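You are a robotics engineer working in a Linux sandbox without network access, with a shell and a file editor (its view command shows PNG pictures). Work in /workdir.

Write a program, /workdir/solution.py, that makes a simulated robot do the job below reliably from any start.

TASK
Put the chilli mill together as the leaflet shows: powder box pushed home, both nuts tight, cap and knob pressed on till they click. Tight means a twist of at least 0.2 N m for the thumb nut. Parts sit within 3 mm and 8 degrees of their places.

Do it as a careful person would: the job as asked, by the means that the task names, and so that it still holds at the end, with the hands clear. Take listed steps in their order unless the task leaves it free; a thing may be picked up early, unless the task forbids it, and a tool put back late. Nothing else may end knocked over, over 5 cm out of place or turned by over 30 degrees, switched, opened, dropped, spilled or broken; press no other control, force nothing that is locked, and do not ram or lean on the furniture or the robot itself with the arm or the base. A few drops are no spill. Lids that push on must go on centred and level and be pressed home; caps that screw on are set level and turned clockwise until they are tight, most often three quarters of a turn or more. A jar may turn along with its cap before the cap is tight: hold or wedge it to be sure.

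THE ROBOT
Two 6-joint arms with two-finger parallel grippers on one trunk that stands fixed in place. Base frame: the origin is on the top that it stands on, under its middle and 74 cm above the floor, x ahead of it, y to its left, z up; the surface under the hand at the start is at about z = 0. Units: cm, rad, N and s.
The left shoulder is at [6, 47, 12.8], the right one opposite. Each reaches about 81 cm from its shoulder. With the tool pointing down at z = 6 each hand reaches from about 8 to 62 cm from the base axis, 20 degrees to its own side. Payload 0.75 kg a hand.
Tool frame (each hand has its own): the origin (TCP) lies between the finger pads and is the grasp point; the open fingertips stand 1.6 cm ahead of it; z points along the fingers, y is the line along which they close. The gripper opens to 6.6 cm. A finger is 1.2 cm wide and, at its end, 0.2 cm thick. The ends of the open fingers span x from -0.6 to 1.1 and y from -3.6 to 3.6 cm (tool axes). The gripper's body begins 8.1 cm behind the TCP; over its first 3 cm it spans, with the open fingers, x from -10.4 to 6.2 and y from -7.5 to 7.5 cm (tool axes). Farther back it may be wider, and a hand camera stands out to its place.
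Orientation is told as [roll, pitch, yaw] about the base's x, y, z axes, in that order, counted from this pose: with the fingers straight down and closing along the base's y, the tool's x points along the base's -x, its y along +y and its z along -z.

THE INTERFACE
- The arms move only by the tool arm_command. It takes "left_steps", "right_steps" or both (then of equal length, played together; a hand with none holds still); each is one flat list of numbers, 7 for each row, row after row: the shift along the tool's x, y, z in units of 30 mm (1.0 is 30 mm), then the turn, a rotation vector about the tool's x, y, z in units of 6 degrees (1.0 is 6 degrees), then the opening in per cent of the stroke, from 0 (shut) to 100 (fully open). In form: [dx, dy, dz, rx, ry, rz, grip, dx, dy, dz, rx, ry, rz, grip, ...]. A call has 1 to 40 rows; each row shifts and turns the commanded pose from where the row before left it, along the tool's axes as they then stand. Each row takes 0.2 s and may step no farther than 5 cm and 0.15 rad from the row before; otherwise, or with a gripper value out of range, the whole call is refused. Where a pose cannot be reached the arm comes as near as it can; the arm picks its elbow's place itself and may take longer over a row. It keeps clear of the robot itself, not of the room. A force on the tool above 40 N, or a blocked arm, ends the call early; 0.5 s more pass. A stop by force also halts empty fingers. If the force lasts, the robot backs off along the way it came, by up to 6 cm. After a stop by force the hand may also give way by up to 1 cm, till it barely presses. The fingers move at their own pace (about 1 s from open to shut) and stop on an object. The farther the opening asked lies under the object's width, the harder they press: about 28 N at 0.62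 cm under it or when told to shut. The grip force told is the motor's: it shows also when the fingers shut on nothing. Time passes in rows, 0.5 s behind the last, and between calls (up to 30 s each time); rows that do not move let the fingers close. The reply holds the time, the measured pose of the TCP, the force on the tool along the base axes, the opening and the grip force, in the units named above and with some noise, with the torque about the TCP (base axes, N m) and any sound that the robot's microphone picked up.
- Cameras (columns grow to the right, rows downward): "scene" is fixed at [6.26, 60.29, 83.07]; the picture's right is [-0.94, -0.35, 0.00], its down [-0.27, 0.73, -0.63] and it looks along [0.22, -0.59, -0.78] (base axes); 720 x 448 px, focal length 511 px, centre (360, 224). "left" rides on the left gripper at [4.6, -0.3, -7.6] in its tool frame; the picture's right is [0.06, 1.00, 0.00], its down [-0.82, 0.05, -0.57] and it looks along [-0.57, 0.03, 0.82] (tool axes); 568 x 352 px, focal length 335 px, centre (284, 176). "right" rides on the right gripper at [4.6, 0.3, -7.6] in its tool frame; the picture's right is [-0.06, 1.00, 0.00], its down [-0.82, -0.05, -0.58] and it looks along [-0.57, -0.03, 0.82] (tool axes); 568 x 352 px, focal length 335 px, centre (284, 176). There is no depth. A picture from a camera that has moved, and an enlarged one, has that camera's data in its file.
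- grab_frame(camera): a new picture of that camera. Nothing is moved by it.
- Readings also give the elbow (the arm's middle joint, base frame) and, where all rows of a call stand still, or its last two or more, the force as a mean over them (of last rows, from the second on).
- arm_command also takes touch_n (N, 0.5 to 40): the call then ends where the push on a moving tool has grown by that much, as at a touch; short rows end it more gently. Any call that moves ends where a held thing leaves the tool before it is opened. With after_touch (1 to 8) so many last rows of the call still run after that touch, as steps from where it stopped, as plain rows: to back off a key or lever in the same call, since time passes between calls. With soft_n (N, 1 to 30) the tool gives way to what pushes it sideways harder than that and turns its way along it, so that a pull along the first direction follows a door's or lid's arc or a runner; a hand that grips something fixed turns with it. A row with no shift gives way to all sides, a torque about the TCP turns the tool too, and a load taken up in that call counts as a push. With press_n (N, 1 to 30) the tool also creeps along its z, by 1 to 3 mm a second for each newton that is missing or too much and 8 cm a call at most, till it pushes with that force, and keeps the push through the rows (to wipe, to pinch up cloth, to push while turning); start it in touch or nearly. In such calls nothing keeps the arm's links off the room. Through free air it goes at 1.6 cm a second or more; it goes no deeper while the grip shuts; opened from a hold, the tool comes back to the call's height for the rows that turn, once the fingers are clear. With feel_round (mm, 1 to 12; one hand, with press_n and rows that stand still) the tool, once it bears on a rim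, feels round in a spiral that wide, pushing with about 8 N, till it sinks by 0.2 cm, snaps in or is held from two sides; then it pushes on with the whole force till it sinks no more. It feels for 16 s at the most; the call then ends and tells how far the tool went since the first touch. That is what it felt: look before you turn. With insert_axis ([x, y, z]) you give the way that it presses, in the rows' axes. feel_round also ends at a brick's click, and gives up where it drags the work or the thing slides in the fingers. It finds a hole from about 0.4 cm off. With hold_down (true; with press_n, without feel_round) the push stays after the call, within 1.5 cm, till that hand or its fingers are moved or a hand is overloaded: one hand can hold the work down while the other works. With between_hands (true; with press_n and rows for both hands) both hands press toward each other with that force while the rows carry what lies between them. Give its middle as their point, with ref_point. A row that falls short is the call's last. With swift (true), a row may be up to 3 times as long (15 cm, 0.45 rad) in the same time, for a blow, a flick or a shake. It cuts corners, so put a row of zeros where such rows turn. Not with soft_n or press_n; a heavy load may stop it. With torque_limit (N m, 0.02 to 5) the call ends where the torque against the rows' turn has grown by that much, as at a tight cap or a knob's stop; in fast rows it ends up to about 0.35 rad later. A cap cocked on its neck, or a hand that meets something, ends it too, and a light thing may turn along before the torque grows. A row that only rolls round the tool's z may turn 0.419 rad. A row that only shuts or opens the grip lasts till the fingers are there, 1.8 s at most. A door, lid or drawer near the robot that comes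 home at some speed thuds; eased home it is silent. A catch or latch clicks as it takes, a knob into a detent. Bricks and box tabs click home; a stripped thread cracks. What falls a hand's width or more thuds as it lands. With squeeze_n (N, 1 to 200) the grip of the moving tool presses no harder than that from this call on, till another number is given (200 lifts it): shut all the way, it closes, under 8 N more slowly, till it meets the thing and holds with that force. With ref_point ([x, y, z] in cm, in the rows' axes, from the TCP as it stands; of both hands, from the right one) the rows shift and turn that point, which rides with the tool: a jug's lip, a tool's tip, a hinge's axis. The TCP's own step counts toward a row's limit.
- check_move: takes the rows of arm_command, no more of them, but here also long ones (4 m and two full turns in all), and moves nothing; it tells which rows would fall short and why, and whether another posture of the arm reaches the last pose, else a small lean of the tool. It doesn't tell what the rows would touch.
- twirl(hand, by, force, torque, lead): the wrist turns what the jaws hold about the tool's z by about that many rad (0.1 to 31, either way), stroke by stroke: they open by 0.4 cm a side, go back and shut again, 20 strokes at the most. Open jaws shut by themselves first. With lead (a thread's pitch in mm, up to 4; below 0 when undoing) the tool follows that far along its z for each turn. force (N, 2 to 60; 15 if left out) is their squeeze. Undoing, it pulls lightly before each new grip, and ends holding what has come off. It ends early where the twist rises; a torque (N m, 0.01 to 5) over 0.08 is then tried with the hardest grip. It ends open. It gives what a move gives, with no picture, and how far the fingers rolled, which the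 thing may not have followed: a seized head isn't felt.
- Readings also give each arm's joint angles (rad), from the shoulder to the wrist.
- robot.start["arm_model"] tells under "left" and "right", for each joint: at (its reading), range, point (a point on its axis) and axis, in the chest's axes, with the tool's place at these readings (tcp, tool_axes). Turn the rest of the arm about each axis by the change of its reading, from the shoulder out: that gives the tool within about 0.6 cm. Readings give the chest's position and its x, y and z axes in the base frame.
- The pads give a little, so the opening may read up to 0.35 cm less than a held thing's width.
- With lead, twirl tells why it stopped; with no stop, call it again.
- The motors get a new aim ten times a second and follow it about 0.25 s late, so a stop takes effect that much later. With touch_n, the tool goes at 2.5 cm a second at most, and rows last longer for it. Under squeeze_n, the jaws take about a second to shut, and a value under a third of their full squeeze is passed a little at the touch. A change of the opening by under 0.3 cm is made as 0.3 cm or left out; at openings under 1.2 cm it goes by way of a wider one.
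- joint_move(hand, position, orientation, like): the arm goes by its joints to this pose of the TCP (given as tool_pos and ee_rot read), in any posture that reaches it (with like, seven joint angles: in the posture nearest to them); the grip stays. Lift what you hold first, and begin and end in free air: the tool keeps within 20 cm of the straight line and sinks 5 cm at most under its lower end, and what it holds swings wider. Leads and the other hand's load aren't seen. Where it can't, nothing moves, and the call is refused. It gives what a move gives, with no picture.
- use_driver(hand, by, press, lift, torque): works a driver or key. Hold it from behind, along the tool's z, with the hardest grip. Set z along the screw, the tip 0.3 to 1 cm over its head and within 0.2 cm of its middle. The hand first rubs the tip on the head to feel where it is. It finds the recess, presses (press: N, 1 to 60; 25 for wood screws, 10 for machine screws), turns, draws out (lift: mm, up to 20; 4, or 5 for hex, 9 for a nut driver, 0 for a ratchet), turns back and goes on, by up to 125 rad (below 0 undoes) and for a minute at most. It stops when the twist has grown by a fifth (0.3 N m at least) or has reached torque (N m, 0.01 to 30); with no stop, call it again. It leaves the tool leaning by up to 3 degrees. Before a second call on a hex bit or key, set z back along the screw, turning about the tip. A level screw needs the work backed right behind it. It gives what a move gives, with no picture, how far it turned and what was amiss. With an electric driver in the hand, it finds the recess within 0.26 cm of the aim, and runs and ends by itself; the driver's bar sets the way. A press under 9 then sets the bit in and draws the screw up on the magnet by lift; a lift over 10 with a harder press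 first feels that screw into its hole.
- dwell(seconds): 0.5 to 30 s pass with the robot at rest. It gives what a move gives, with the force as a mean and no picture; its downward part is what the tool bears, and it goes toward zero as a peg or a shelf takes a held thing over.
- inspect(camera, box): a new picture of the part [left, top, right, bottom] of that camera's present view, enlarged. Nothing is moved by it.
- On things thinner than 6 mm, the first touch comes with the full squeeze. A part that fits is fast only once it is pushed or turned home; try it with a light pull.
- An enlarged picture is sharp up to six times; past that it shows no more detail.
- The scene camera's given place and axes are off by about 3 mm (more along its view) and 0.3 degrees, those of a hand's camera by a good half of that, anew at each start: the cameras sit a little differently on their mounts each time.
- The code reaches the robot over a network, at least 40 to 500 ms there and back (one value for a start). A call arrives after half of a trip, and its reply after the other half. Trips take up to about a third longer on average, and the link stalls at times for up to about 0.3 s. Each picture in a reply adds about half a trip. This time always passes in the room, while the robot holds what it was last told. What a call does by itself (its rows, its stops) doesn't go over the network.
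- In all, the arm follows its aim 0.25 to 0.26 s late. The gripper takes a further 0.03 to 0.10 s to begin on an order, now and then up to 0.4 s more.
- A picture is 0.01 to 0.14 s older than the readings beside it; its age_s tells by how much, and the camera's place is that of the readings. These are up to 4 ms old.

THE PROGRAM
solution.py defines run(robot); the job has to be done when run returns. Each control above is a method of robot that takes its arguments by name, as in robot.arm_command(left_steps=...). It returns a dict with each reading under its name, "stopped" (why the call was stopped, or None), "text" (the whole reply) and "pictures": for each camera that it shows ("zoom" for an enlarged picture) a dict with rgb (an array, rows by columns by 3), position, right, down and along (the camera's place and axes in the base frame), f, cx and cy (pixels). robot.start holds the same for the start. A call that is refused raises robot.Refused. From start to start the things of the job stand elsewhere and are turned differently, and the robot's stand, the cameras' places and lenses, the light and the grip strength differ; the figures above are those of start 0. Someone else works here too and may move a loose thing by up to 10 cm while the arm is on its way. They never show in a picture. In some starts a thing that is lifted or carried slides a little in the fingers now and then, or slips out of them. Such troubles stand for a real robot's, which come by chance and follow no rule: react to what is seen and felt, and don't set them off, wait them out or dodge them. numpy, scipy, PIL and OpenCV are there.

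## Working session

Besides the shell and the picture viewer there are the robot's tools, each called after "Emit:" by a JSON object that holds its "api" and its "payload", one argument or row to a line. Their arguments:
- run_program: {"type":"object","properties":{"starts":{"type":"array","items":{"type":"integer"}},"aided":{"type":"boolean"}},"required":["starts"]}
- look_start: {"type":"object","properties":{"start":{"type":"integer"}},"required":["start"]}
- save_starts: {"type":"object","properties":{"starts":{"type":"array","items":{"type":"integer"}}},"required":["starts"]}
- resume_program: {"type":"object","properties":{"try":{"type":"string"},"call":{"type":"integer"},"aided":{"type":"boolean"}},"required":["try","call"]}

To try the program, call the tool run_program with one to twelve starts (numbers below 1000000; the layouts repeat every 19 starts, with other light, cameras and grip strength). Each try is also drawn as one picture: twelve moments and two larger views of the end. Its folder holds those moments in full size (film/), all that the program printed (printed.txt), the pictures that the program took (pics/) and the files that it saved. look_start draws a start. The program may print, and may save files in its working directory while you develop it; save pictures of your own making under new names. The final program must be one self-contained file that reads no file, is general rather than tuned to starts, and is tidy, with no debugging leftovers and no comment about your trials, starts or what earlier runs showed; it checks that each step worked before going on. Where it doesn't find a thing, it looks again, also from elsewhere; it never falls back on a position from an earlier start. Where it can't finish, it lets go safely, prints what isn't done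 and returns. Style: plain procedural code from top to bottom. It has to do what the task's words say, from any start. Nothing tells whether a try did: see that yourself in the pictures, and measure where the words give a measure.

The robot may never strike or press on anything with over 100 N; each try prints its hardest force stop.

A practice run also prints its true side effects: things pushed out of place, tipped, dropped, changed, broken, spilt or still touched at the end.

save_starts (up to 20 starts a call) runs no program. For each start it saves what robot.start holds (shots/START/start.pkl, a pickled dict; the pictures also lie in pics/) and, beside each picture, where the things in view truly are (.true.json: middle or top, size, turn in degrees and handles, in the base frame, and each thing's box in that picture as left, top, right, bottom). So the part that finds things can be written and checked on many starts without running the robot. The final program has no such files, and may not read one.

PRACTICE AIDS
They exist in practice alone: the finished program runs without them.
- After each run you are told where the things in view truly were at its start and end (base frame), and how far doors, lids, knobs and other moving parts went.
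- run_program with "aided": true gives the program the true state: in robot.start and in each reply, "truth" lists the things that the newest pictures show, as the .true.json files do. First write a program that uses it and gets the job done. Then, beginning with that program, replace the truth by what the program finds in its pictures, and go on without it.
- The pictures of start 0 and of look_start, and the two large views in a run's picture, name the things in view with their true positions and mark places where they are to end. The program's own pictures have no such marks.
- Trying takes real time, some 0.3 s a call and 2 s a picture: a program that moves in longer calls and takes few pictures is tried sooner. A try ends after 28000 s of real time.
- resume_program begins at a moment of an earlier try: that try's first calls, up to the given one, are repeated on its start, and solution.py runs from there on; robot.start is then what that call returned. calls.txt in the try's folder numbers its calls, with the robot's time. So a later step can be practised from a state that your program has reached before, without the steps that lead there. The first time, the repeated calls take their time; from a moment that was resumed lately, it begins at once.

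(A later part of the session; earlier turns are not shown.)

View /workdir/runs/057_start103/film.png

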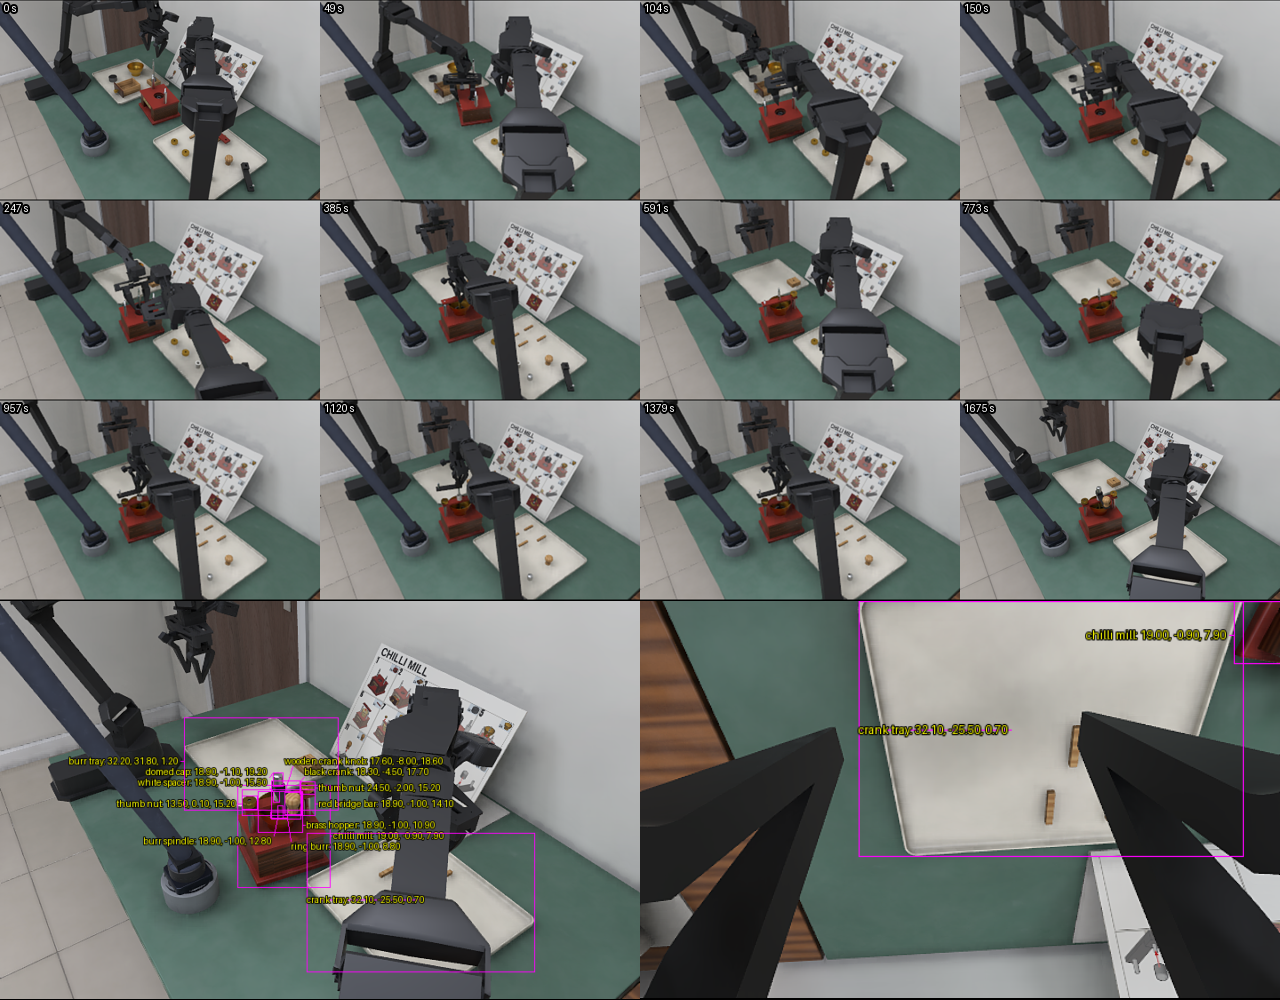

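```bash
cd /workdir; ls; wc -l src/*; cat src/80_steps*
```

```text
__pycache__
build.sh
dev
pics
runs
shots
solution.py
src
src_049
src_052
src_053
src_057
start0
    10 src/00_head.py
    86 src/10_geometry.py
   126 src/20_shapes.py
   344 src/30_vision.py
   311 src/40_arms.py
   104 src/50_calib.py
   285 src/60_finding.py
   116 src/65_mill.py
   278 src/70_taking.py
   133 src/75_fitting.py
   303 src/80_steps.py
    63 src/90_run.py
  2159 total
# ---------------------------------------------------------------- the steps of the leaflet

# For each part that goes on from above: the height over its seat at which it is first measured, the fits that it
# passes on its way down (height, width of the search, turn of the search), and the height at which it is let go.
WAYS_DOWN = {
    "spindle": (4.2, [(1.6, 0.25, 0)], -0.1),
    "ring": (3.5, [(0.8, 0.25, 0)], 0.1),
    "hopper": (4.5, [(1.3, 0.25, 0)], -0.05),
    "bar": (6.7, [(5.75, 0.25, 0), (4.35, 0.15, 0), (2.75, 0.15, 0)], -0.05),
    "nut": (2.8, [(1.15, 0.25, 0)], 0.35),
    "spacer": (6.0, [(5.05, 0.25, 0), (3.65, 0.15, 0), (2.05, 0.15, 0)], 0.0),
    "crank": (4.0, [(3.0, 0.25, 0), (1.6, 0.06, 0.2)], 0.0),
    "cap": (2.5, [(1.45, 0.25, 0)], 0.45),
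    "knob": (4.0, [(2.0, 0.25, 0)], 0.55),
}
STUDS = 1.85                                # how high the studs stand over the posts
ROLL_END = 2.7                              # how far the last joint turns either way in a stroke
NUT_GAP = 3.5                               # at this opening the fingers clear both the nut and the spindle
TIGHT = 0.22                                # N m as read: what the task asks, and the wrist's own friction
BOX_CORNER = np.array([3.6, 5.8, 0.0])      # the corner of the box that goes in first


def onto_studs(hand, seat):
    """Lower the bar along the spindle till both studs are in its holes; one that misses tips the bar in the fingers."""
    for wide in (0.0, 0.14, 0.28):
        sink(hand, seat, STUDS + 0.15, 0.35, 0.3, 0.04)
        spiral = [above(hand, shifted(seat, wide * share * heading(13 * share)) @ frame(yaw=wide / 8 * np.sin(19 * share)),
                        STUDS + 0.1 - 0.65 * share) for share in np.linspace(0, 1, 30 if wide else 3)]
        nudge(hand, spiral, foot(hand), RUBBING if wide else FINE, 0.05, rest=1)
        if gauge(hand) and height_over(hand, seat) + POST_X * abs(held_pose(hand)[2, 0]) < STUDS - 0.12:
            return True
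        slide(hand, above(hand, seat, STUDS + 0.9), 0.5)
        gauge(hand)
    return False


def go_down(hand, name, seat):
    """Measure the held part over its seat and lower it through its fits; tells whether it went through them all."""
    near, fits, rest = WAYS_DOWN[kind_of(name)]
    if abs(height_over(hand, seat) - near) > 0.6:
        slide(hand, above(hand, seat, near), 1.5)
    insist(gauge(hand) or gauge(hand), "the %s is not seen in the hand" % name)
    sink(hand, seat, fits[0][0] + 0.7, 0.5, 0.3, 0.015)
    insist(gauge(hand) or gauge(hand), "the %s is not seen in the hand" % name)
    if not all(enter(hand, seat, mouth, wide, swing) for mouth, wide, swing in fits):
        return False
    if name == "bar" and not onto_studs(hand, seat):
        return False
    lower(hand, seat, rest)
    return True


def lift_off(hand, height):
    """Draw the held part straight up till its foot is that high over the table."""
    relax(hand)
    draw(hand, max(height - held_pose(hand)[2, 3], 0.3) * UP, 0.8)


def lies_home(hand, name, seat):
    """Whether the lowered part, still in the fingers, is down and level."""
    gauge(hand)
    return height_over(hand, seat) < WAYS_DOWN[kind_of(name)][2] + 0.55 and tilt_of(held_pose(hand)) < 0.1


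def put_on(hand, name, seat):
    """Lower the part that hangs over the mill into its place, with a new start if it catches while it is held.

    The crank is tried at other turns too, as the spindle's square may stand at any; tells the seat that was taken."""
    for spin in (0, 0, 0.4, -0.4, 0.78, 0.2, -0.2, 0.6, -0.6, 0) if name == "crank" else (0, 0, 0, 0):
        turned = seat @ frame(yaw=spin)
        home = go_down(hand, name, turned) and (kind_of(name) == "nut" or lies_home(hand, name, turned))
        if home or not holds(hand, state["arms"][hand]["held"]["width"]):
            return turned
        lift_off(hand, seat[2, 3] + WAYS_DOWN[kind_of(name)][0])
    raise Trouble("the %s does not go into its place" % name)


def leave(hand, name):
    return let_go(hand, PARTS[kind_of(name)]["width"] + (0.8 if name == "ring" else 1.3), -6.5 * tool(hand)[:3, 2])


def take_again(hand, held, grip):
    """Take hold of a part on the mill once more, with the tool at this pose."""
    slide(hand, within_reach(hand, along(grip, -2.5)), 1.5)
    creep(hand, grip, way=grip[:3, 2], gaps=(1.6, 0.8, 0.3, 0.0), within=0.1)
    set_fingers(hand, 0, squeeze_n=200)
    state["arms"][hand]["held"] = held
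    insist(holds(hand, held["width"]), "the %s is not in its place" % held["name"])


def fit_loose(hand, name, proud=0.0):
    """Lay a part in its place, or up to `proud` over it; tells its seat and where the hand let go."""
    seat = take(hand, name)
    held = dict(state["arms"][hand]["held"])
    bring(hand, name, seat)
    for _ in range(3):
        seat = put_on(hand, name, seat)
        release = leave(hand, name)
        if seated(hand, name, seat, proud):
            return seat, release
        pose = place_of(hand, name, shifted(seat, (proud / 2 + 0.5) * UP))
        take_again(hand, dict(held), release if pose is None else mill_place() @ pose @ inverse(held["pose"]))
        lift_off(hand, seat[2, 3] + WAYS_DOWN[kind_of(name)][0])
    raise Trouble("the %s does not stay in its place" % name)


def box_at(hand, depth, height, aside=0.0, yaw=0.0):
    """The tool's pose that holds the box, nose down a little, with a far corner that deep in the mill and that far aside."""
    corner = frame((BOX_CORNER[0] + aside, FACE_Y + depth, 1.6 + height), turn(yaw * UP) @ turn([-0.03, 0, 0]))
    return tool_for(hand, mill_place() @ corner @ frame(-BOX_CORNER))


def start_box(hand):
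    """Feed the held box into its opening, or draw it out again; tells whether it went in.

    It is set on the ledge askew, goes in with one corner, is laid against that side of the opening and is straightened."""
    slide(hand, box_at(hand, -2.4, 1.1, -0.45, 0.16), 1.0)
    insist(gauge(hand) or gauge(hand), "the box is not seen in the hand")
    corner = carry(state["arms"][hand]["held"]["pose"], BOX_CORNER)
    creep(hand, box_at(hand, -0.45, 1.1, -0.45, 0.16), corner, mill_place()[:3, 1], gaps=(1.1, 0.5, 0.0), within=0.12)
    for stop in ((-0.45, -0.25, -0.45, 0.16), (0.65, -0.25, -0.45, 0.16), (0.65, -0.25, 0.6, 0.16),
                 (1.1, -0.2, 0.5, 0.08), (2.4, -0.15, 0.1, 0.0)):
        slide(hand, box_at(hand, *stop), 0.4)
    if gauge(hand) and carry(inverse(mill_place()) @ held_pose(hand), BOX_CORNER * (0, 1, 0))[1] > FACE_Y + 1.4:
        return True
    draw(hand, -5 * mill_place()[:3, 1] + 0.2 * UP, 0.8)
    return False


def push_box(hand):
    """Push the box home with a fingertip on either side of its knob, and look whether it is there."""
    def pushing(depth):
        return mill_place() @ hand_pose((0, FACE_Y - 0.6 + depth, 3.9), np.pi / 2, 0.6) @ frame((0.3, 0, -1.5))

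    travel(hand, pushing(-6.5), 12, opening=3.4)
    slide(hand, pushing(-0.6), 1.0)
    for depth in (-0.3, 0.0, 0.3, 0.6):
        follow(hand, [pushing(depth)], allow=FINE)
    draw(hand, -6 * tool(hand)[:3, 2], 2.5)
    slide(hand, mill_place() @ hand_pose((0, FACE_Y - 8, 14), np.pi / 2, 0.25), opening=STROKE)
    axes = np.kron(np.eye(2), mill_place()[:3, :3])
    sliding = axes @ spread((0.05, 0.5, 0.02), (0.004, 0.004, 0.01)) @ axes.T
    views = both_views(hand)
    found = measure(views, "box", mill_place() @ SEATS["box"], sliding)
    return found["share"] > 0.33 and (inverse(mill_place()) @ found["pose"])[1, 3] > SEATS["box"][1, 3] - 0.2


def fit_box(hand, name):
    seat = take(hand, name)
    travel(hand, box_at(hand, -4.5, 1.6, -0.45, 0.16), 10)
    insist(start_box(hand) or start_box(hand), "the box does not go into the mill")
    slide(hand, box_at(hand, 5.4, -0.15), 1.0)
    leave(hand, name)
    state["fitted"][name] = seat
    insist(any(push_box(hand) for _ in range(3)), "the box is not home")


def shift_grip(hand, nut, roll_to):
    """Let go of the nut, roll the wrist back above it and set the fingers round it anew, by sight; tells where it is."""
    set_fingers(hand, NUT_GAP)
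    draw(hand, nut + 3.7 * UP - tool(hand)[:3, 3], 1.0)
    roll(hand, roll_to - state["arms"][hand]["joints"][5], NUT_GAP)
    seen = seen_at(look(hand), "nut", frame(nut), 0.4, 0.25)
    nut = nut if seen is None else seen[:3, 3]
    creep(hand, hand_pose(nut + 2.05 * UP, facing(tool(hand))), gaps=(0.9, 0.3, 0.0), within=0.12, give=0.025, beyond=0.2)
    return nut


def tighten(hand):
    """Turn the nut on in small steps with the hardest grip; tells the greatest twist that it has taken."""
    twists = [0.0]
    while len(twists) < 13 and twists[-1] < 0.35:
        twists.append(roll(hand, 0.04, 0, squeeze_n=200)[hand + "_moment"][2])
    return np.sort(twists)[-2:].mean()


def screw_down(hand, name, seat):
    """Run the nut down its stud in long strokes of the wrist and tighten it; tells the twist that it has taken."""
    arm, twists, stiff = state["arms"][hand], [], False
    nut, arm["held"] = held_pose(hand)[:3, 3], None
    relax(hand)
    for stroke in range(18):
        nut = shift_grip(hand, nut, 0.0 if stiff else -ROLL_END)
        twist = tighten(hand) if stiff else 0.0
        if twist > 0.14:
            twists.append(twist)
            if twist > 0.29 or len(twists) == 3:
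                break
            roll(hand, 0.4, 0, squeeze_n=200)
            continue
        reply = roll(hand, ROLL_END - arm["joints"][5], 0, squeeze_n=14, torque_limit=0.12)
        stiff = bool(reply["stopped"]) or reply[hand + "_moment"][2] > 0.14 or stroke > 8
        if holds(hand, PARTS["nut"]["width"]):
            state["fitted"][name] = seat
        elif name not in state["fitted"]:
            break
    return max(twists, default=0.0)


def fit_nut(hand, name):
    seat = take(hand, name)
    bring(hand, name, seat)
    put_on(hand, name, seat)
    twist = screw_down(hand, name, seat)
    leave(hand, name)
    insist(twist > TIGHT and seated(hand, name, seat), "the %s is not tight" % name)


def point_crank(hand):
    """Turn the crank by its hub till it points to the mill's back."""
    fitted = state["fitted"]
    for turns_left in range(4, -1, -1):
        found = measure(both_views(hand), "crank", mill_place() @ fitted["crank"], spread(0.08, (0.035, 0.035, 0.12)))
        fitted["crank"] = inverse(mill_place()) @ found["pose"]
        miss = wrap(yaw_of(SEATS["crank"]) - yaw_of(fitted["crank"]))
        if found["share"] > 0.35 and abs(miss) < (0.035 if turns_left > 2 else 0.07 if turns_left else 0.11):
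            return
        if found["share"] > 0.35 and turns_left:
            hub = mill_place() @ hand_pose(SEATS["crank"][:3, 3] + 2.2 * UP, yaw_of(fitted["crank"]) + np.pi)
            travel(hand, within_reach(hand, shifted(hub, 4.5 * UP)), 0, opening=4.0)
            if creep(hand, hub, gaps=(2.8, 1.5, 0.6, 0.0), within=0.1) < 0.4:
                roll(hand, -miss, 0, squeeze_n=14)
                fitted.update({name: frame(yaw=miss) @ fitted[name] for name in ("crank", "knob") if name in fitted})
            let_go(hand, 3.6, 5 * UP)
    raise Trouble("the crank does not point to the mill's back")


def fit_crank(hand, name):
    fit_loose(hand, name)
    point_crank(hand)


def set_on_pin(hand, name):
    """Set a part that has to be pressed home on its pin, and note where the shut fingertips would meet its top."""
    seat, release = fit_loose(hand, name, 0.8)
    top = seat[2, 3] + 0.25 + SHAPES[name][0]["profile"][:, 1].max()
    state["touches"][name] = hand_pose((*release[:2, 3], top + FINGERTIP), facing(release))
    return seat


def press(hand, name):
    """Set the shut fingertips on a part and press ever harder; tells whether it has clicked."""
    touch, clicks = state["touches"][name], state["clicks"]
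    travel(hand, within_reach(hand, shifted(touch, 2.2 * UP)), 0)
    set_fingers(hand, 0)
    creep(hand, touch, (0, 0, FINGERTIP), gaps=(0.9, 0.4, 0.0))
    for _ in range(28):
        if state["clicks"] > clicks or state["reading"]["stopped"]:
            break
        nudge(hand, [frame((*touch[:2, 3], tool(hand)[2, 3] - 0.3), touch[:3, :3])], (0, 0, FINGERTIP), rest=1)
    relax(hand)
    draw(hand, touch[:3, 3] + 2.8 * UP - tool(hand)[:3, 3], 1.0)
    set_fingers(hand, STROKE)
    return state["clicks"] > clicks


def fit_cap(hand, name):
    clicks = state["clicks"]
    seat = set_on_pin(hand, name)
    clicked = state["clicks"] > clicks or any(press(hand, name) for _ in range(3))
    insist(clicked and seated(hand, name, seat), "the cap has not clicked home")


def squeeze_knob(hand, seat):
    """Press the knob home between a finger on its top and one under the crank; tells whether it has clicked.

    Pressed from above alone, the crank would lever the cap off."""
    clicks, knob = state["clicks"], carry(mill_place() @ seat, 0.4 * UP)
    approach = yaw_of(mill_place()) - np.pi / 2 + 0.6
    grip = hand_pose(1.5 * UP, approach, np.pi / 2) @ frame(yaw=np.pi / 2) @ PAD
    level = along(shifted(grip, knob), -7)
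    upright = hand_pose(level[:3, 3] + 8.5 * UP, approach - np.pi / 2)
    way = line(upright, shifted(level, 5 * UP)) + line(shifted(level, 5 * UP), level)
    travel(hand, within_reach(hand, upright), 0, opening=STROKE)
    follow(hand, way)
    for _ in range(3):
        seen = seen_at(look(hand), "knob", frame(knob), 0.7, 0.7, 0.04)
        if seen is not None:
            slide(hand, along(shifted(grip, seen[:3, 3]), -3.5), 1.5)
            seen = seen_at(look(hand), "knob", seen, 0.25, 0.25, 0.04)
        if seen is not None:
            creep(hand, shifted(grip, seen[:3, 3]), way=grip[:3, 2], gaps=(2.4, 1.5, 0.7, 0.0), within=0.08)
            play(hand, [], opening=0, rest=4, squeeze_n=200)
            set_fingers(hand, STROKE)
        draw(hand, ((level[:3, 3] - tool(hand)[:3, 3]) @ grip[:3, 2]) * grip[:3, 2], 1.5)
        if state["clicks"] > clicks:
            break
    follow(hand, way[::-1] + [within_reach(hand, upright)])
    return state["clicks"] > clicks


def fit_knob(hand, name):
    point_crank(hand)
    clicks, pops = state["clicks"], state["pops"]
    seat = set_on_pin(hand, name)
    clicked = state["clicks"] > clicks or squeeze_knob(hand, seat) or any(press(hand, name) for _ in range(2))
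    insist(clicked, "the knob has not clicked home")
    insist(state["pops"] == pops or any(press(hand, "cap") for _ in range(3)), "the cap has come loose")
    travel(hand, within_reach(hand, shifted(state["touches"]["cap"], 5.5 * UP)), 0, opening=STROKE)
    point_crank(hand)
    insist(seated(hand, name, seat_of(name)), "the knob is not in its place")
```

```bash
cd /workdir; cat src/75_fitting*; cat src/90_run*
```

```text
# ---------------------------------------------------------------- bringing a held part to its seat

def watch_mill(hand, point):
    """Set this hand's camera on a point of the mill, from its own side, while the other hand works there."""
    make_room(other(hand))
    yaw = yaw_of(mill_place()) + SIDE[hand] * np.pi / 2
    leans = (0.3, 0.4, 0.5) if point[2] < 8 else (0.6, 0.5, 0.7, 0.4)
    if not any(watch(hand, carry(mill_place(), point), yaw + swing, 31, leans) for swing in (0, 0.3, -0.3)):
        raise Trouble("the %s hand cannot watch the mill" % hand)
    set_mill_place(mill_place(), 0.5, 0.03)
    if sight_mill(look(hand)) is None:
        raise Trouble("the mill is not to be seen")
    state["watcher"] = (hand, point)


def anchor(view):
    """Set the view's camera so that it shows the mill just where that is taken to be, if it shows enough of it."""
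    found = fit_mill(view)
    if found["share"] < 0.4 or found["count"] < 25:
        return False
    view["camera"] = mill_place() @ inverse(found["pose"]) @ view["camera"]
    return True


def both_views(hand):
    """An enlarged view from the other hand, which watches, and this hand's own: those that show the mill."""
    watched = look(other(hand), carry(mill_place(), state["watcher"][1]), 1.8)
    sight_mill(watched, learning=False)
    return [view for view in (watched, look(hand)) if anchor(view)]


def measure(views, name, guess, doubt):
    mill = (built(name), mill_place())
    return fit(views, SHAPES[kind_of(name)], guess, doubt, lambda view: in_the_way(view, name) + [mill])


def grip_doubt(hand, slip):
    """The doubt of the held part's pose: a little all round, and `slip` in the plane of the finger pads.

    The box's droop is left out: it shows badly from behind, and the mill's ledge takes it up."""
    rocking = 0 if state["arms"][hand]["held"]["name"] == "box" else slip / 8
    motion = lever(held_pose(hand)[:3, 3] - tool(hand)[:3, 3]) @ np.kron(np.eye(2), tool(hand)[:3, :3])
    return spread(0.12, 0.006) + motion @ spread((slip, 0, slip), (rocking, slip / 4, slip / 12)) @ motion.T


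def gauge(hand):
    """Measure how the held part lies toward the mill; tells whether it was seen in the hand."""
    held, views = state["arms"][hand]["held"], both_views(hand)
    firm, slipped = (measure(views, held["name"], held_pose(hand), grip_doubt(hand, slip)) for slip in (0.04, 0.4))
    found = slipped if slipped["share"] > firm["share"] + 0.06 else firm
    seen = holds(hand, held["width"]) and found["count"] > 11 and found["share"] > (0.27 if found["count"] > 40 else 0.38)
    if seen:
        held["pose"] = inverse(tool(hand)) @ found["pose"]
    return seen


def above(hand, seat, height):
    """The tool's pose that holds the part that high over its seat."""
    return tool_for(hand, shifted(mill_place() @ seat, height * UP))


def height_over(hand, seat):
    return held_pose(hand)[2, 3] - seat[2, 3]


def bring(hand, name, seat):
    """Carry the held part in from the hand's own side, to hang over its seat."""
    hover = within_reach(hand, above(hand, seat, PARTS[kind_of(name)]["over"] + SAG))
    travel(hand, shifted(hover, -8 * SIDE[hand] * mill_place()[:3, 1]), hover[2, 3])
    slide(hand, hover, step=2.0)
    view = look(hand)
    found = fit_mill(view)
    if found["share"] > 0.55 and found["count"] > 25:
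        learn(view, found)


def foot(hand):
    return state["arms"][hand]["held"]["pose"][:3, 3]


def sink(hand, seat, height, step, within, give):
    """Creep down till the held part is that high over its seat, keeping its foot over the seat."""
    count = max(1, int(np.ceil((height_over(hand, seat) - height) / step)))
    creep(hand, above(hand, seat, height), foot(hand), gaps=step * np.arange(count)[::-1], within=within, give=give)


def enter(hand, seat, mouth, wide, swing):
    """Lower the held part into a fit that begins `mouth` over its seat.

    On the rim it is rubbed round lightly, in circles of up to `wide`, and turned to and fro by up to `swing`."""
    sink(hand, seat, mouth + 0.15, 0.35, 0.1 if wide >= 0.25 else 0.3, 0.04)
    nudge(hand, [above(hand, seat, mouth - depth) for depth in (0.1, 0.4)], foot(hand), give=0.03, rest=1)
    for share in (0.0, 0.3, 0.55, 0.8, 1.0):
        height = height_over(hand, seat)
        if height < mouth - 0.22:
            return True
        ring = [shifted(seat, share * wide * heading(angle)) @ frame(yaw=share * swing * np.sin(angle))
                for angle in np.linspace(0, 2 * np.pi, 14 if share else 0)]
        poses = [above(hand, place, height - (0.1 if share else 0.25)) for place in ring + [seat]]
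        nudge(hand, poses, foot(hand), RUBBING if share else FINE, 0.06, rest=1)
    return height_over(hand, seat) < mouth - 0.22


def lower(hand, seat, height):
    """Go straight down from where the fit has taken the part, till it is that high over its seat."""
    goal = shifted(tool(hand), (height - height_over(hand, seat)) * UP)
    nudge(hand, line(tool(hand), goal, 0.4), foot(hand))
    nudge(hand, [goal], foot(hand), give=0.03, rest=1)


def place_of(hand, name, seat):
    """The pose in the mill's frame of a part that lies at or near its seat, or None if it isn't seen there."""
    views = both_views(hand)
    close, askew = (measure(views, name, mill_place() @ seat, doubt)
                    for doubt in (spread(0.2, 0.025), spread((0.25, 0.25, 0.6), (0.13, 0.13, 0.1))))
    found = askew if askew["share"] > close["share"] + 0.1 else close
    return inverse(mill_place()) @ found["pose"] if found["share"] > 0.38 else None


def seated(hand, name, seat, proud=0.0):
    """Look, twice if need be, whether the part lies at its seat or up to `proud` over it; if so, note where it is."""
    seat = shifted(seat, proud / 2 * UP)
    lean = tilt_of(state["fitted"]["crank"]) if name == "knob" else 0.0
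    for _ in range(2):
        pose = place_of(hand, name, seat)
        if pose is not None:
            miss = pose[:3, 3] - seat[:3, 3]
            if np.linalg.norm(miss[:2]) < 0.27 + lean and abs(miss[2]) < 0.35 + proud / 2 and tilt_of(pose) < 0.1 + lean:
                state["fitted"][name] = pose
                return True
    return False


# ---------------------------------------------------------------- the whole job

# The parts in the leaflet's order, each with its step and the point of the mill that the other hand watches meanwhile.
STEPS = [
    ("box", fit_box, (0, -6, 6)),
    ("spindle", fit_loose, (0, 0, 11)),
    ("ring", fit_loose, (0, 0, 11)),
    ("hopper", fit_loose, (0, 0, 11)),
    ("bar", fit_loose, (0, 0, 15)),
    ("first nut", fit_nut, (0, 0, 15)),
    ("second nut", fit_nut, (0, 0, 15)),
    ("spacer", fit_loose, (0, 0, 15)),
    ("crank", fit_crank, (0, 0, 17)),
    ("cap", fit_cap, (0, 0, 17)),
    ("knob", fit_knob, (0, 0, 17)),
]


def put_back(hand):
    """Lay what the hand holds back where it was taken from."""
    held = state["arms"][hand]["held"]
    if held and holds(hand, held["width"]):
        if np.linalg.norm(held_pose(hand)[:2, 3] - mill_place()[:2, 3]) < 9:
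            lift_off(hand, SEATS[held["name"]][2, 3] + PARTS[kind_of(held["name"])].get("over", 0) + SAG)
        travel(hand, tool_for(hand, shifted(held["from"], 2.5 * UP)), max(tool(hand)[2, 3], 10), step=2.5)
        creep(hand, tool_for(hand, held["from"]), foot(hand), gaps=(1.8, 1.0, 0.4, 0.0))
    if held:
        leave(hand, held["name"])


def do_step(name, step, point):
    hand = PARTS[kind_of(name)]["hand"]
    for tries_left in (3, 2, 1, 0):
        try:
            if "spindle" not in state["fitted"]:
                place_mill()
            if state["watcher"] != (other(hand), point):
                watch_mill(other(hand), point)
            return step(hand, name)
        except Trouble:
            state["upset"].add(kind_of(name))
            put_back(hand)
            if not tries_left or name in state["fitted"]:
                raise


def run(robot):
    set_up(robot)
    to_do = list(STEPS)
    try:
        survey()
        while to_do:
            do_step(*to_do[0])
            to_do.pop(0)
        print("The mill is put together.")
    except (Trouble, robot.Refused) as trouble:
        print("Stopped: %s. Not done: %s." % (trouble, ", ".join(step[0] for step in to_do)))
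    for hand in HANDS:
        try:
            put_back(hand)
            make_room(hand)
        except (Trouble, robot.Refused) as trouble:
            print("The %s hand is not clear: %s." % (hand, trouble))
```

```bash
cd /workdir; cat src/00_head.py src/10_geometry.py src/20_shapes.py
```

```text
"""Put the chilli mill together as its leaflet shows.

Things are found by fitting their shapes to the hand cameras' pictures. The mill is drawn to where both hands reach it;
then one hand fits each part while the other hand's camera watches, and each step is checked before the next."""

import cv2
import numpy as np
from scipy.interpolate import CubicSpline
from scipy.spatial.transform import Rotation

# ---------------------------------------------------------------- geometry

UP = np.array([0.0, 0.0, 1.0])


def turn(vector):
    return Rotation.from_rotvec(vector).as_matrix()


def turn_of(matrix):
    return Rotation.from_matrix(matrix).as_rotvec()


def frame(origin=(0, 0, 0), axes=None, yaw=0.0):
    pose = np.eye(4)
    pose[:3, :3] = turn(yaw * UP) if axes is None else axes
    pose[:3, 3] = origin
    return pose


def inverse(pose):
    return frame(-pose[:3, :3].T @ pose[:3, 3], pose[:3, :3].T)


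def carry(pose, points):
    return np.asarray(points, float) @ pose[:3, :3].T + pose[:3, 3]


def shifted(pose, shift):
    return frame(shift) @ pose


def twisted(pose, twist):
    """The pose shifted by twist[:3] and turned about its own origin by twist[3:]."""
    return frame(pose[:3, 3] + twist[:3], turn(twist[3:]) @ pose[:3, :3])


def twist_between(first, second):
    return np.r_[second[:3, 3] - first[:3, 3], turn_of(second[:3, :3] @ first[:3, :3].T)]


def yaw_of(pose):
    return np.arctan2(pose[1, 0] - pose[0, 1], pose[0, 0] + pose[1, 1])


def tilt_of(pose):
    return np.arccos(np.clip(abs(pose[2, 2]), 0, 1))


def upright(pose):
    return pose[2, 2] > 0.7


def wrap(angle, period=2 * np.pi):
    return (angle + period / 2) % period - period / 2


def heading(angle):
    return np.array([np.cos(angle), np.sin(angle), 0.0])


def unit(vector):
    return vector / (np.linalg.norm(vector, axis=-1, keepdims=True) + 1e-12)


def cross_matrix(v):
    return np.array([[0, -v[2], v[1]], [v[2], 0, -v[0]], [-v[1], v[0], 0]])


def square_up(axes):
    u, _, v = np.linalg.svd(axes)
    return u @ v


def lever(arm):
    """Maps a twist about one point to the same motion told about a point `arm` farther on."""
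    matrix = np.eye(6)
    matrix[:3, 3:] = -cross_matrix(arm)
    return matrix


def spread(shift, angle):
    """Covariance of a twist from its standard deviations, one or three for each half."""
    return np.diag(np.r_[np.broadcast_to(shift, 3), np.broadcast_to(angle, 3)] ** 2.0)


# ---------------------------------------------------------------- the parts, in cm, each in its own frame

# Tints: the least step in lightness, redness and yellowness that a material makes against plain ground.
STEEL = (0, 0, 0)
RED = (0, 0.5, 0)
BRASS = (0, 0, 0.4)
WOOD = (0, 0.2, 0)
BLACK = (-0.4, 0, 0)
CREAM = (0.3, 0, 0)


def block(low, high, tint, weight=1.0, foot=True):
    corners = np.array([low, high], float)
    return {"corners": corners, "place": np.eye(4), "middle": corners.mean(0), "tint": tint, "weight": weight, "foot": foot}


def lathe(profile, rims, tint, at=(0, 0), weight=1.0, smooth=False):
    """A turned solid: (radius, height) points up its outside and down its inside; `rims` are the sharp ones."""
    profile = np.array(profile, float)
    solid = {"profile": profile, "rims": list(rims), "place": frame((*at, 0)), "middle": profile[:, 1].mean() * UP,
             "tint": tint, "weight": weight}
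    if smooth:
        outside = profile[:profile[:, 1].argmax() + 1]
        length = np.r_[0, np.cumsum(np.linalg.norm(np.diff(outside, axis=0), axis=1))]
        solid["curve"] = CubicSpline(length, outside)(np.linspace(0, length[-1], 400))
    return solid


def circle(radius, height, at=(0, 0), weight=1.0):
    return lathe([(radius, height)], [0], STEEL, at, weight)


def placed(shape, pose):
    return [dict(solid, place=pose @ solid["place"]) for solid in shape]


POST_X, POST_TOP, PLATE_TOP, FACE_Y, PIN_X = 5.6, 13.85, 8.6, -5.5, 7.0
TRAY_FLOOR, TRAY_RIM = 0.4, 1.4

SHAPES = {
    "mill": [block((-7.5, -6.5, 0.4), (7.5, 6.5, 1.6), RED, 0.15),
             block((-6.6, -5.5, 1.6), (6.6, 5.5, 7.8), WOOD, 0.4),
             block((-6.9, -5.8, 7.8), (6.9, 5.8, PLATE_TOP), RED),
             circle(2.15, PLATE_TOP + 0.01)]
            + [lathe([(0.65, PLATE_TOP), (0.65, POST_TOP), (0.28, POST_TOP), (0.28, 15.7), (0, 15.7)], [0, 1], STEEL, (x, 0))
               for x in (-POST_X, POST_X)],
    "tray": [block((-14, -15.5, 0.0), (14, 15.5, 1.2), CREAM)],
    "box": [block((-3.6, -3.6, 0), (3.6, 5.8, 0.4), WOOD, 0.0),
            block((-3.6, -3.6, 0), (-3.2, 5.8, 3.5), WOOD),
            block((3.2, -3.6, 0), (3.6, 5.8, 3.5), WOOD),
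            block((-3.6, 5.4, 0), (3.6, 5.8, 3.5), WOOD),
            block((-3.6, -3.6, 0), (3.6, -3.15, 3.5), WOOD, 0.3),
            block((-4.2, -4.2, 0), (4.2, -3.55, 3.97), (-0.3, 0.2, 0)),
            *placed([lathe([(0.48, 0), (0.48, 0.8), (0.89, 0.9), (0.89, 1.75), (0.7, 1.95), (0, 1.95)], [3, 4], BRASS)],
                    frame((0, -4.2, 2.05), turn([np.pi / 2, 0, 0])))],
    "spindle": [lathe([(0.4, 0), (0.4, 1.6)], [], STEEL, weight=0.0),
                lathe([(0, 1.6), (1.42, 1.6), (1.3, 2.3), (0.62, 3.7), (0, 3.7)], [1], BLACK),
                lathe([(0.45, 3.7), (0.45, 10.4), (0, 10.4)], [0, 1], STEEL),
                block((-0.31, -0.31, 10.4), (0.31, 0.31, 12.0), STEEL),
                lathe([(0.29, 12.0), (0.29, 13.3), (0.2, 13.4), (0, 13.4)], [1], STEEL)],
    "ring": [lathe([(2.1, 0), (2.1, 2.1), (1.57, 2.1), (1.6, 0)], [0, 1, 2, 3], BLACK)],
    "hopper": [lathe([(2.5, 0), (2.5, 1.2), (2.95, 1.8), (3.46, 2.4), (3.81, 3.2), (4.05, 4.0), (4.25, 4.8), (4.05, 4.8),
                      (3.6, 3.2), (3.2, 2.4), (2.2, 1.3), (2.2, 0)], [0, 6, 7], BRASS)],
    "bar": [block((-6.7, -1.2, 0), (6.7, 1.2, 0.7), RED), circle(0.49, 0.71)]
           + [circle(0.35, 0.71, (x, 0)) for x in (-POST_X, POST_X)],
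    "nut": [lathe([(0.7, 0), (0.7, 0.4), (1.3, 0.4), (1.3, 1.35), (1.25, 1.4), (0.32, 1.4), (0.32, 0)], [2, 3, 5], BRASS)],
    "spacer": [lathe([(0.95, 0), (0.95, 1.95), (0.5, 1.95)], [0, 1], STEEL),
               lathe([(0.5, 1.95), (0.5, 0), (0, 0)], [0], BLACK)],
    "crank": [block((-1.1, -1, 0), (1.1, 1, 1.55), BLACK),
              block((1.1, -1, 0.1), (8.0, 1, 0.68), BLACK),
              block((-0.34, -0.34, 1.55), (0.34, 0.34, 1.56), BLACK, 0.6),
              lathe([(0.35, 0.68), (0.35, 2.62), (0.27, 2.7), (0, 2.7)], [1], STEEL, (PIN_X, 0))],
    "cap": [lathe([(0.9, 0), (0.9, 0.7), (0.9, 1.3), (0.8, 1.7), (0.5, 1.9), (0, 2.0)], [0], STEEL, smooth=True)],
    "knob": [lathe([(0.93, 0), (0.85, 0.5), (0.91, 1), (1.07, 1.5), (1.25, 2), (1.34, 2.5), (1.23, 3), (0.85, 3.37),
                    (0, 3.5)], [0], WOOD, smooth=True)],
}
SHAPES["stand"] = [block((-2.5, -2.5, -0.4), (2.5, 2.5, 1.6), WOOD)] + SHAPES["spindle"]
SHAPES["burr"] = SHAPES["spindle"][1:2]

# How a part may lie after a fall: its roll about its own x, and for each such roll the places to pinch it and its widths
# there, along that x and across it, where the fingers can take it so.
TUMBLES = {
    "spindle": {1.67: ([frame((0, 0, z)) for z in (7.5, 5.2, 9.7)], 0.9, None)},
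    "ring": {np.pi / 2: ([frame((0, 0, 1.05))], 4.2, 2.1)},
    "hopper": {1.22: ([frame((4.0 * side, 0, 4.1), turn([0, 0.27 * side, 0])) for side in (-1, 1)], 0.25, None)},
    "bar": {np.pi / 2: ([frame((0, 0.2, 0.35))], None, 0.7)},
    "nut": {np.pi / 2: ([frame((0, 0, 0.9))], 2.6, 1.4), np.pi: ([frame((0, 0, 0.6))], 2.6, None)},
    "spacer": {np.pi / 2: ([frame((0, 0, 1.0))], 1.9, 1.95)},
    "crank": {np.pi / 2: ([frame((PIN_X, 0, 1.8))], 0.7, None), -np.pi / 2: ([frame((PIN_X, 0, 1.8))], 0.7, None),
              np.pi: ([frame((0, 0, 0.6))], None, 2.0)},
    "cap": {np.pi / 2: ([frame((0, 0, 0.9))], 1.8, 2.0)},
    "knob": {1.41: ([frame((0, 0, 2.4))], 2.65, 3.5)},
}

# Paints: bounds on lightness, redness and yellowness, counted from the tray's, and the share of a part that has them.
RED_PAINT = ((-9, 0.45, -0.2), (9, 9, 0.3), 0.4)
BRASS_PAINT = ((-9, 0.05, 0.45), (9, 0.8, 9), 0.5)
WOOD_PAINT = ((-9, 0.12, 0.08), (9, 0.45, 0.45), 0.6)
PAINTS = {
    "mill": RED_PAINT, "bar": RED_PAINT, "hopper": BRASS_PAINT, "nut": BRASS_PAINT,
    "box": WOOD_PAINT, "stand": WOOD_PAINT, "knob": WOOD_PAINT,
    "tray": ((-0.6, -0.1, -0.1), (0.6, 0.1, 0.1), 0.5),
    "spindle": ((-9, -0.14, -0.2), (9, 0.14, 0.12), 0.4),
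    "burr": ((-9, -0.14, -0.2), (-0.3, 0.14, 0.12), 0.5),
    "ring": ((-1.4, -0.14, -0.2), (-0.3, 0.08, 0.03), 0.6),
    "spacer": ((-0.45, -0.1, -0.08), (0.6, 0.08, 0.08), 0.5),
    "crank": ((-9, -0.14, -0.2), (-0.65, 0.12, 0.1), 0.6),
    "cap": ((-0.2, -0.18, -0.3), (9, 0.03, -0.055), 0.07),
}

# Where each part belongs, in the mill's frame: its front is -y and the crank points to the back.
SEATS = {
    "box": frame((0, FACE_Y + 3.6, 1.6)),
    "spindle": frame((0, 0, 6.2)),
    "ring": frame((0, 0, 7.8)),
    "hopper": frame((0, 0, PLATE_TOP)),
    "bar": frame((0, 0, POST_TOP)),
    "first nut": frame((-POST_X, 0, POST_TOP + 0.7)),
    "second nut": frame((POST_X, 0, POST_TOP + 0.7)),
    "spacer": frame((0, 0, POST_TOP + 0.7)),
    "crank": frame((0, 0, 16.6), yaw=np.pi / 2),
    "cap": frame((0, 0, 18.15)),
    "knob": frame((0, PIN_X, 17.3)),
}
```

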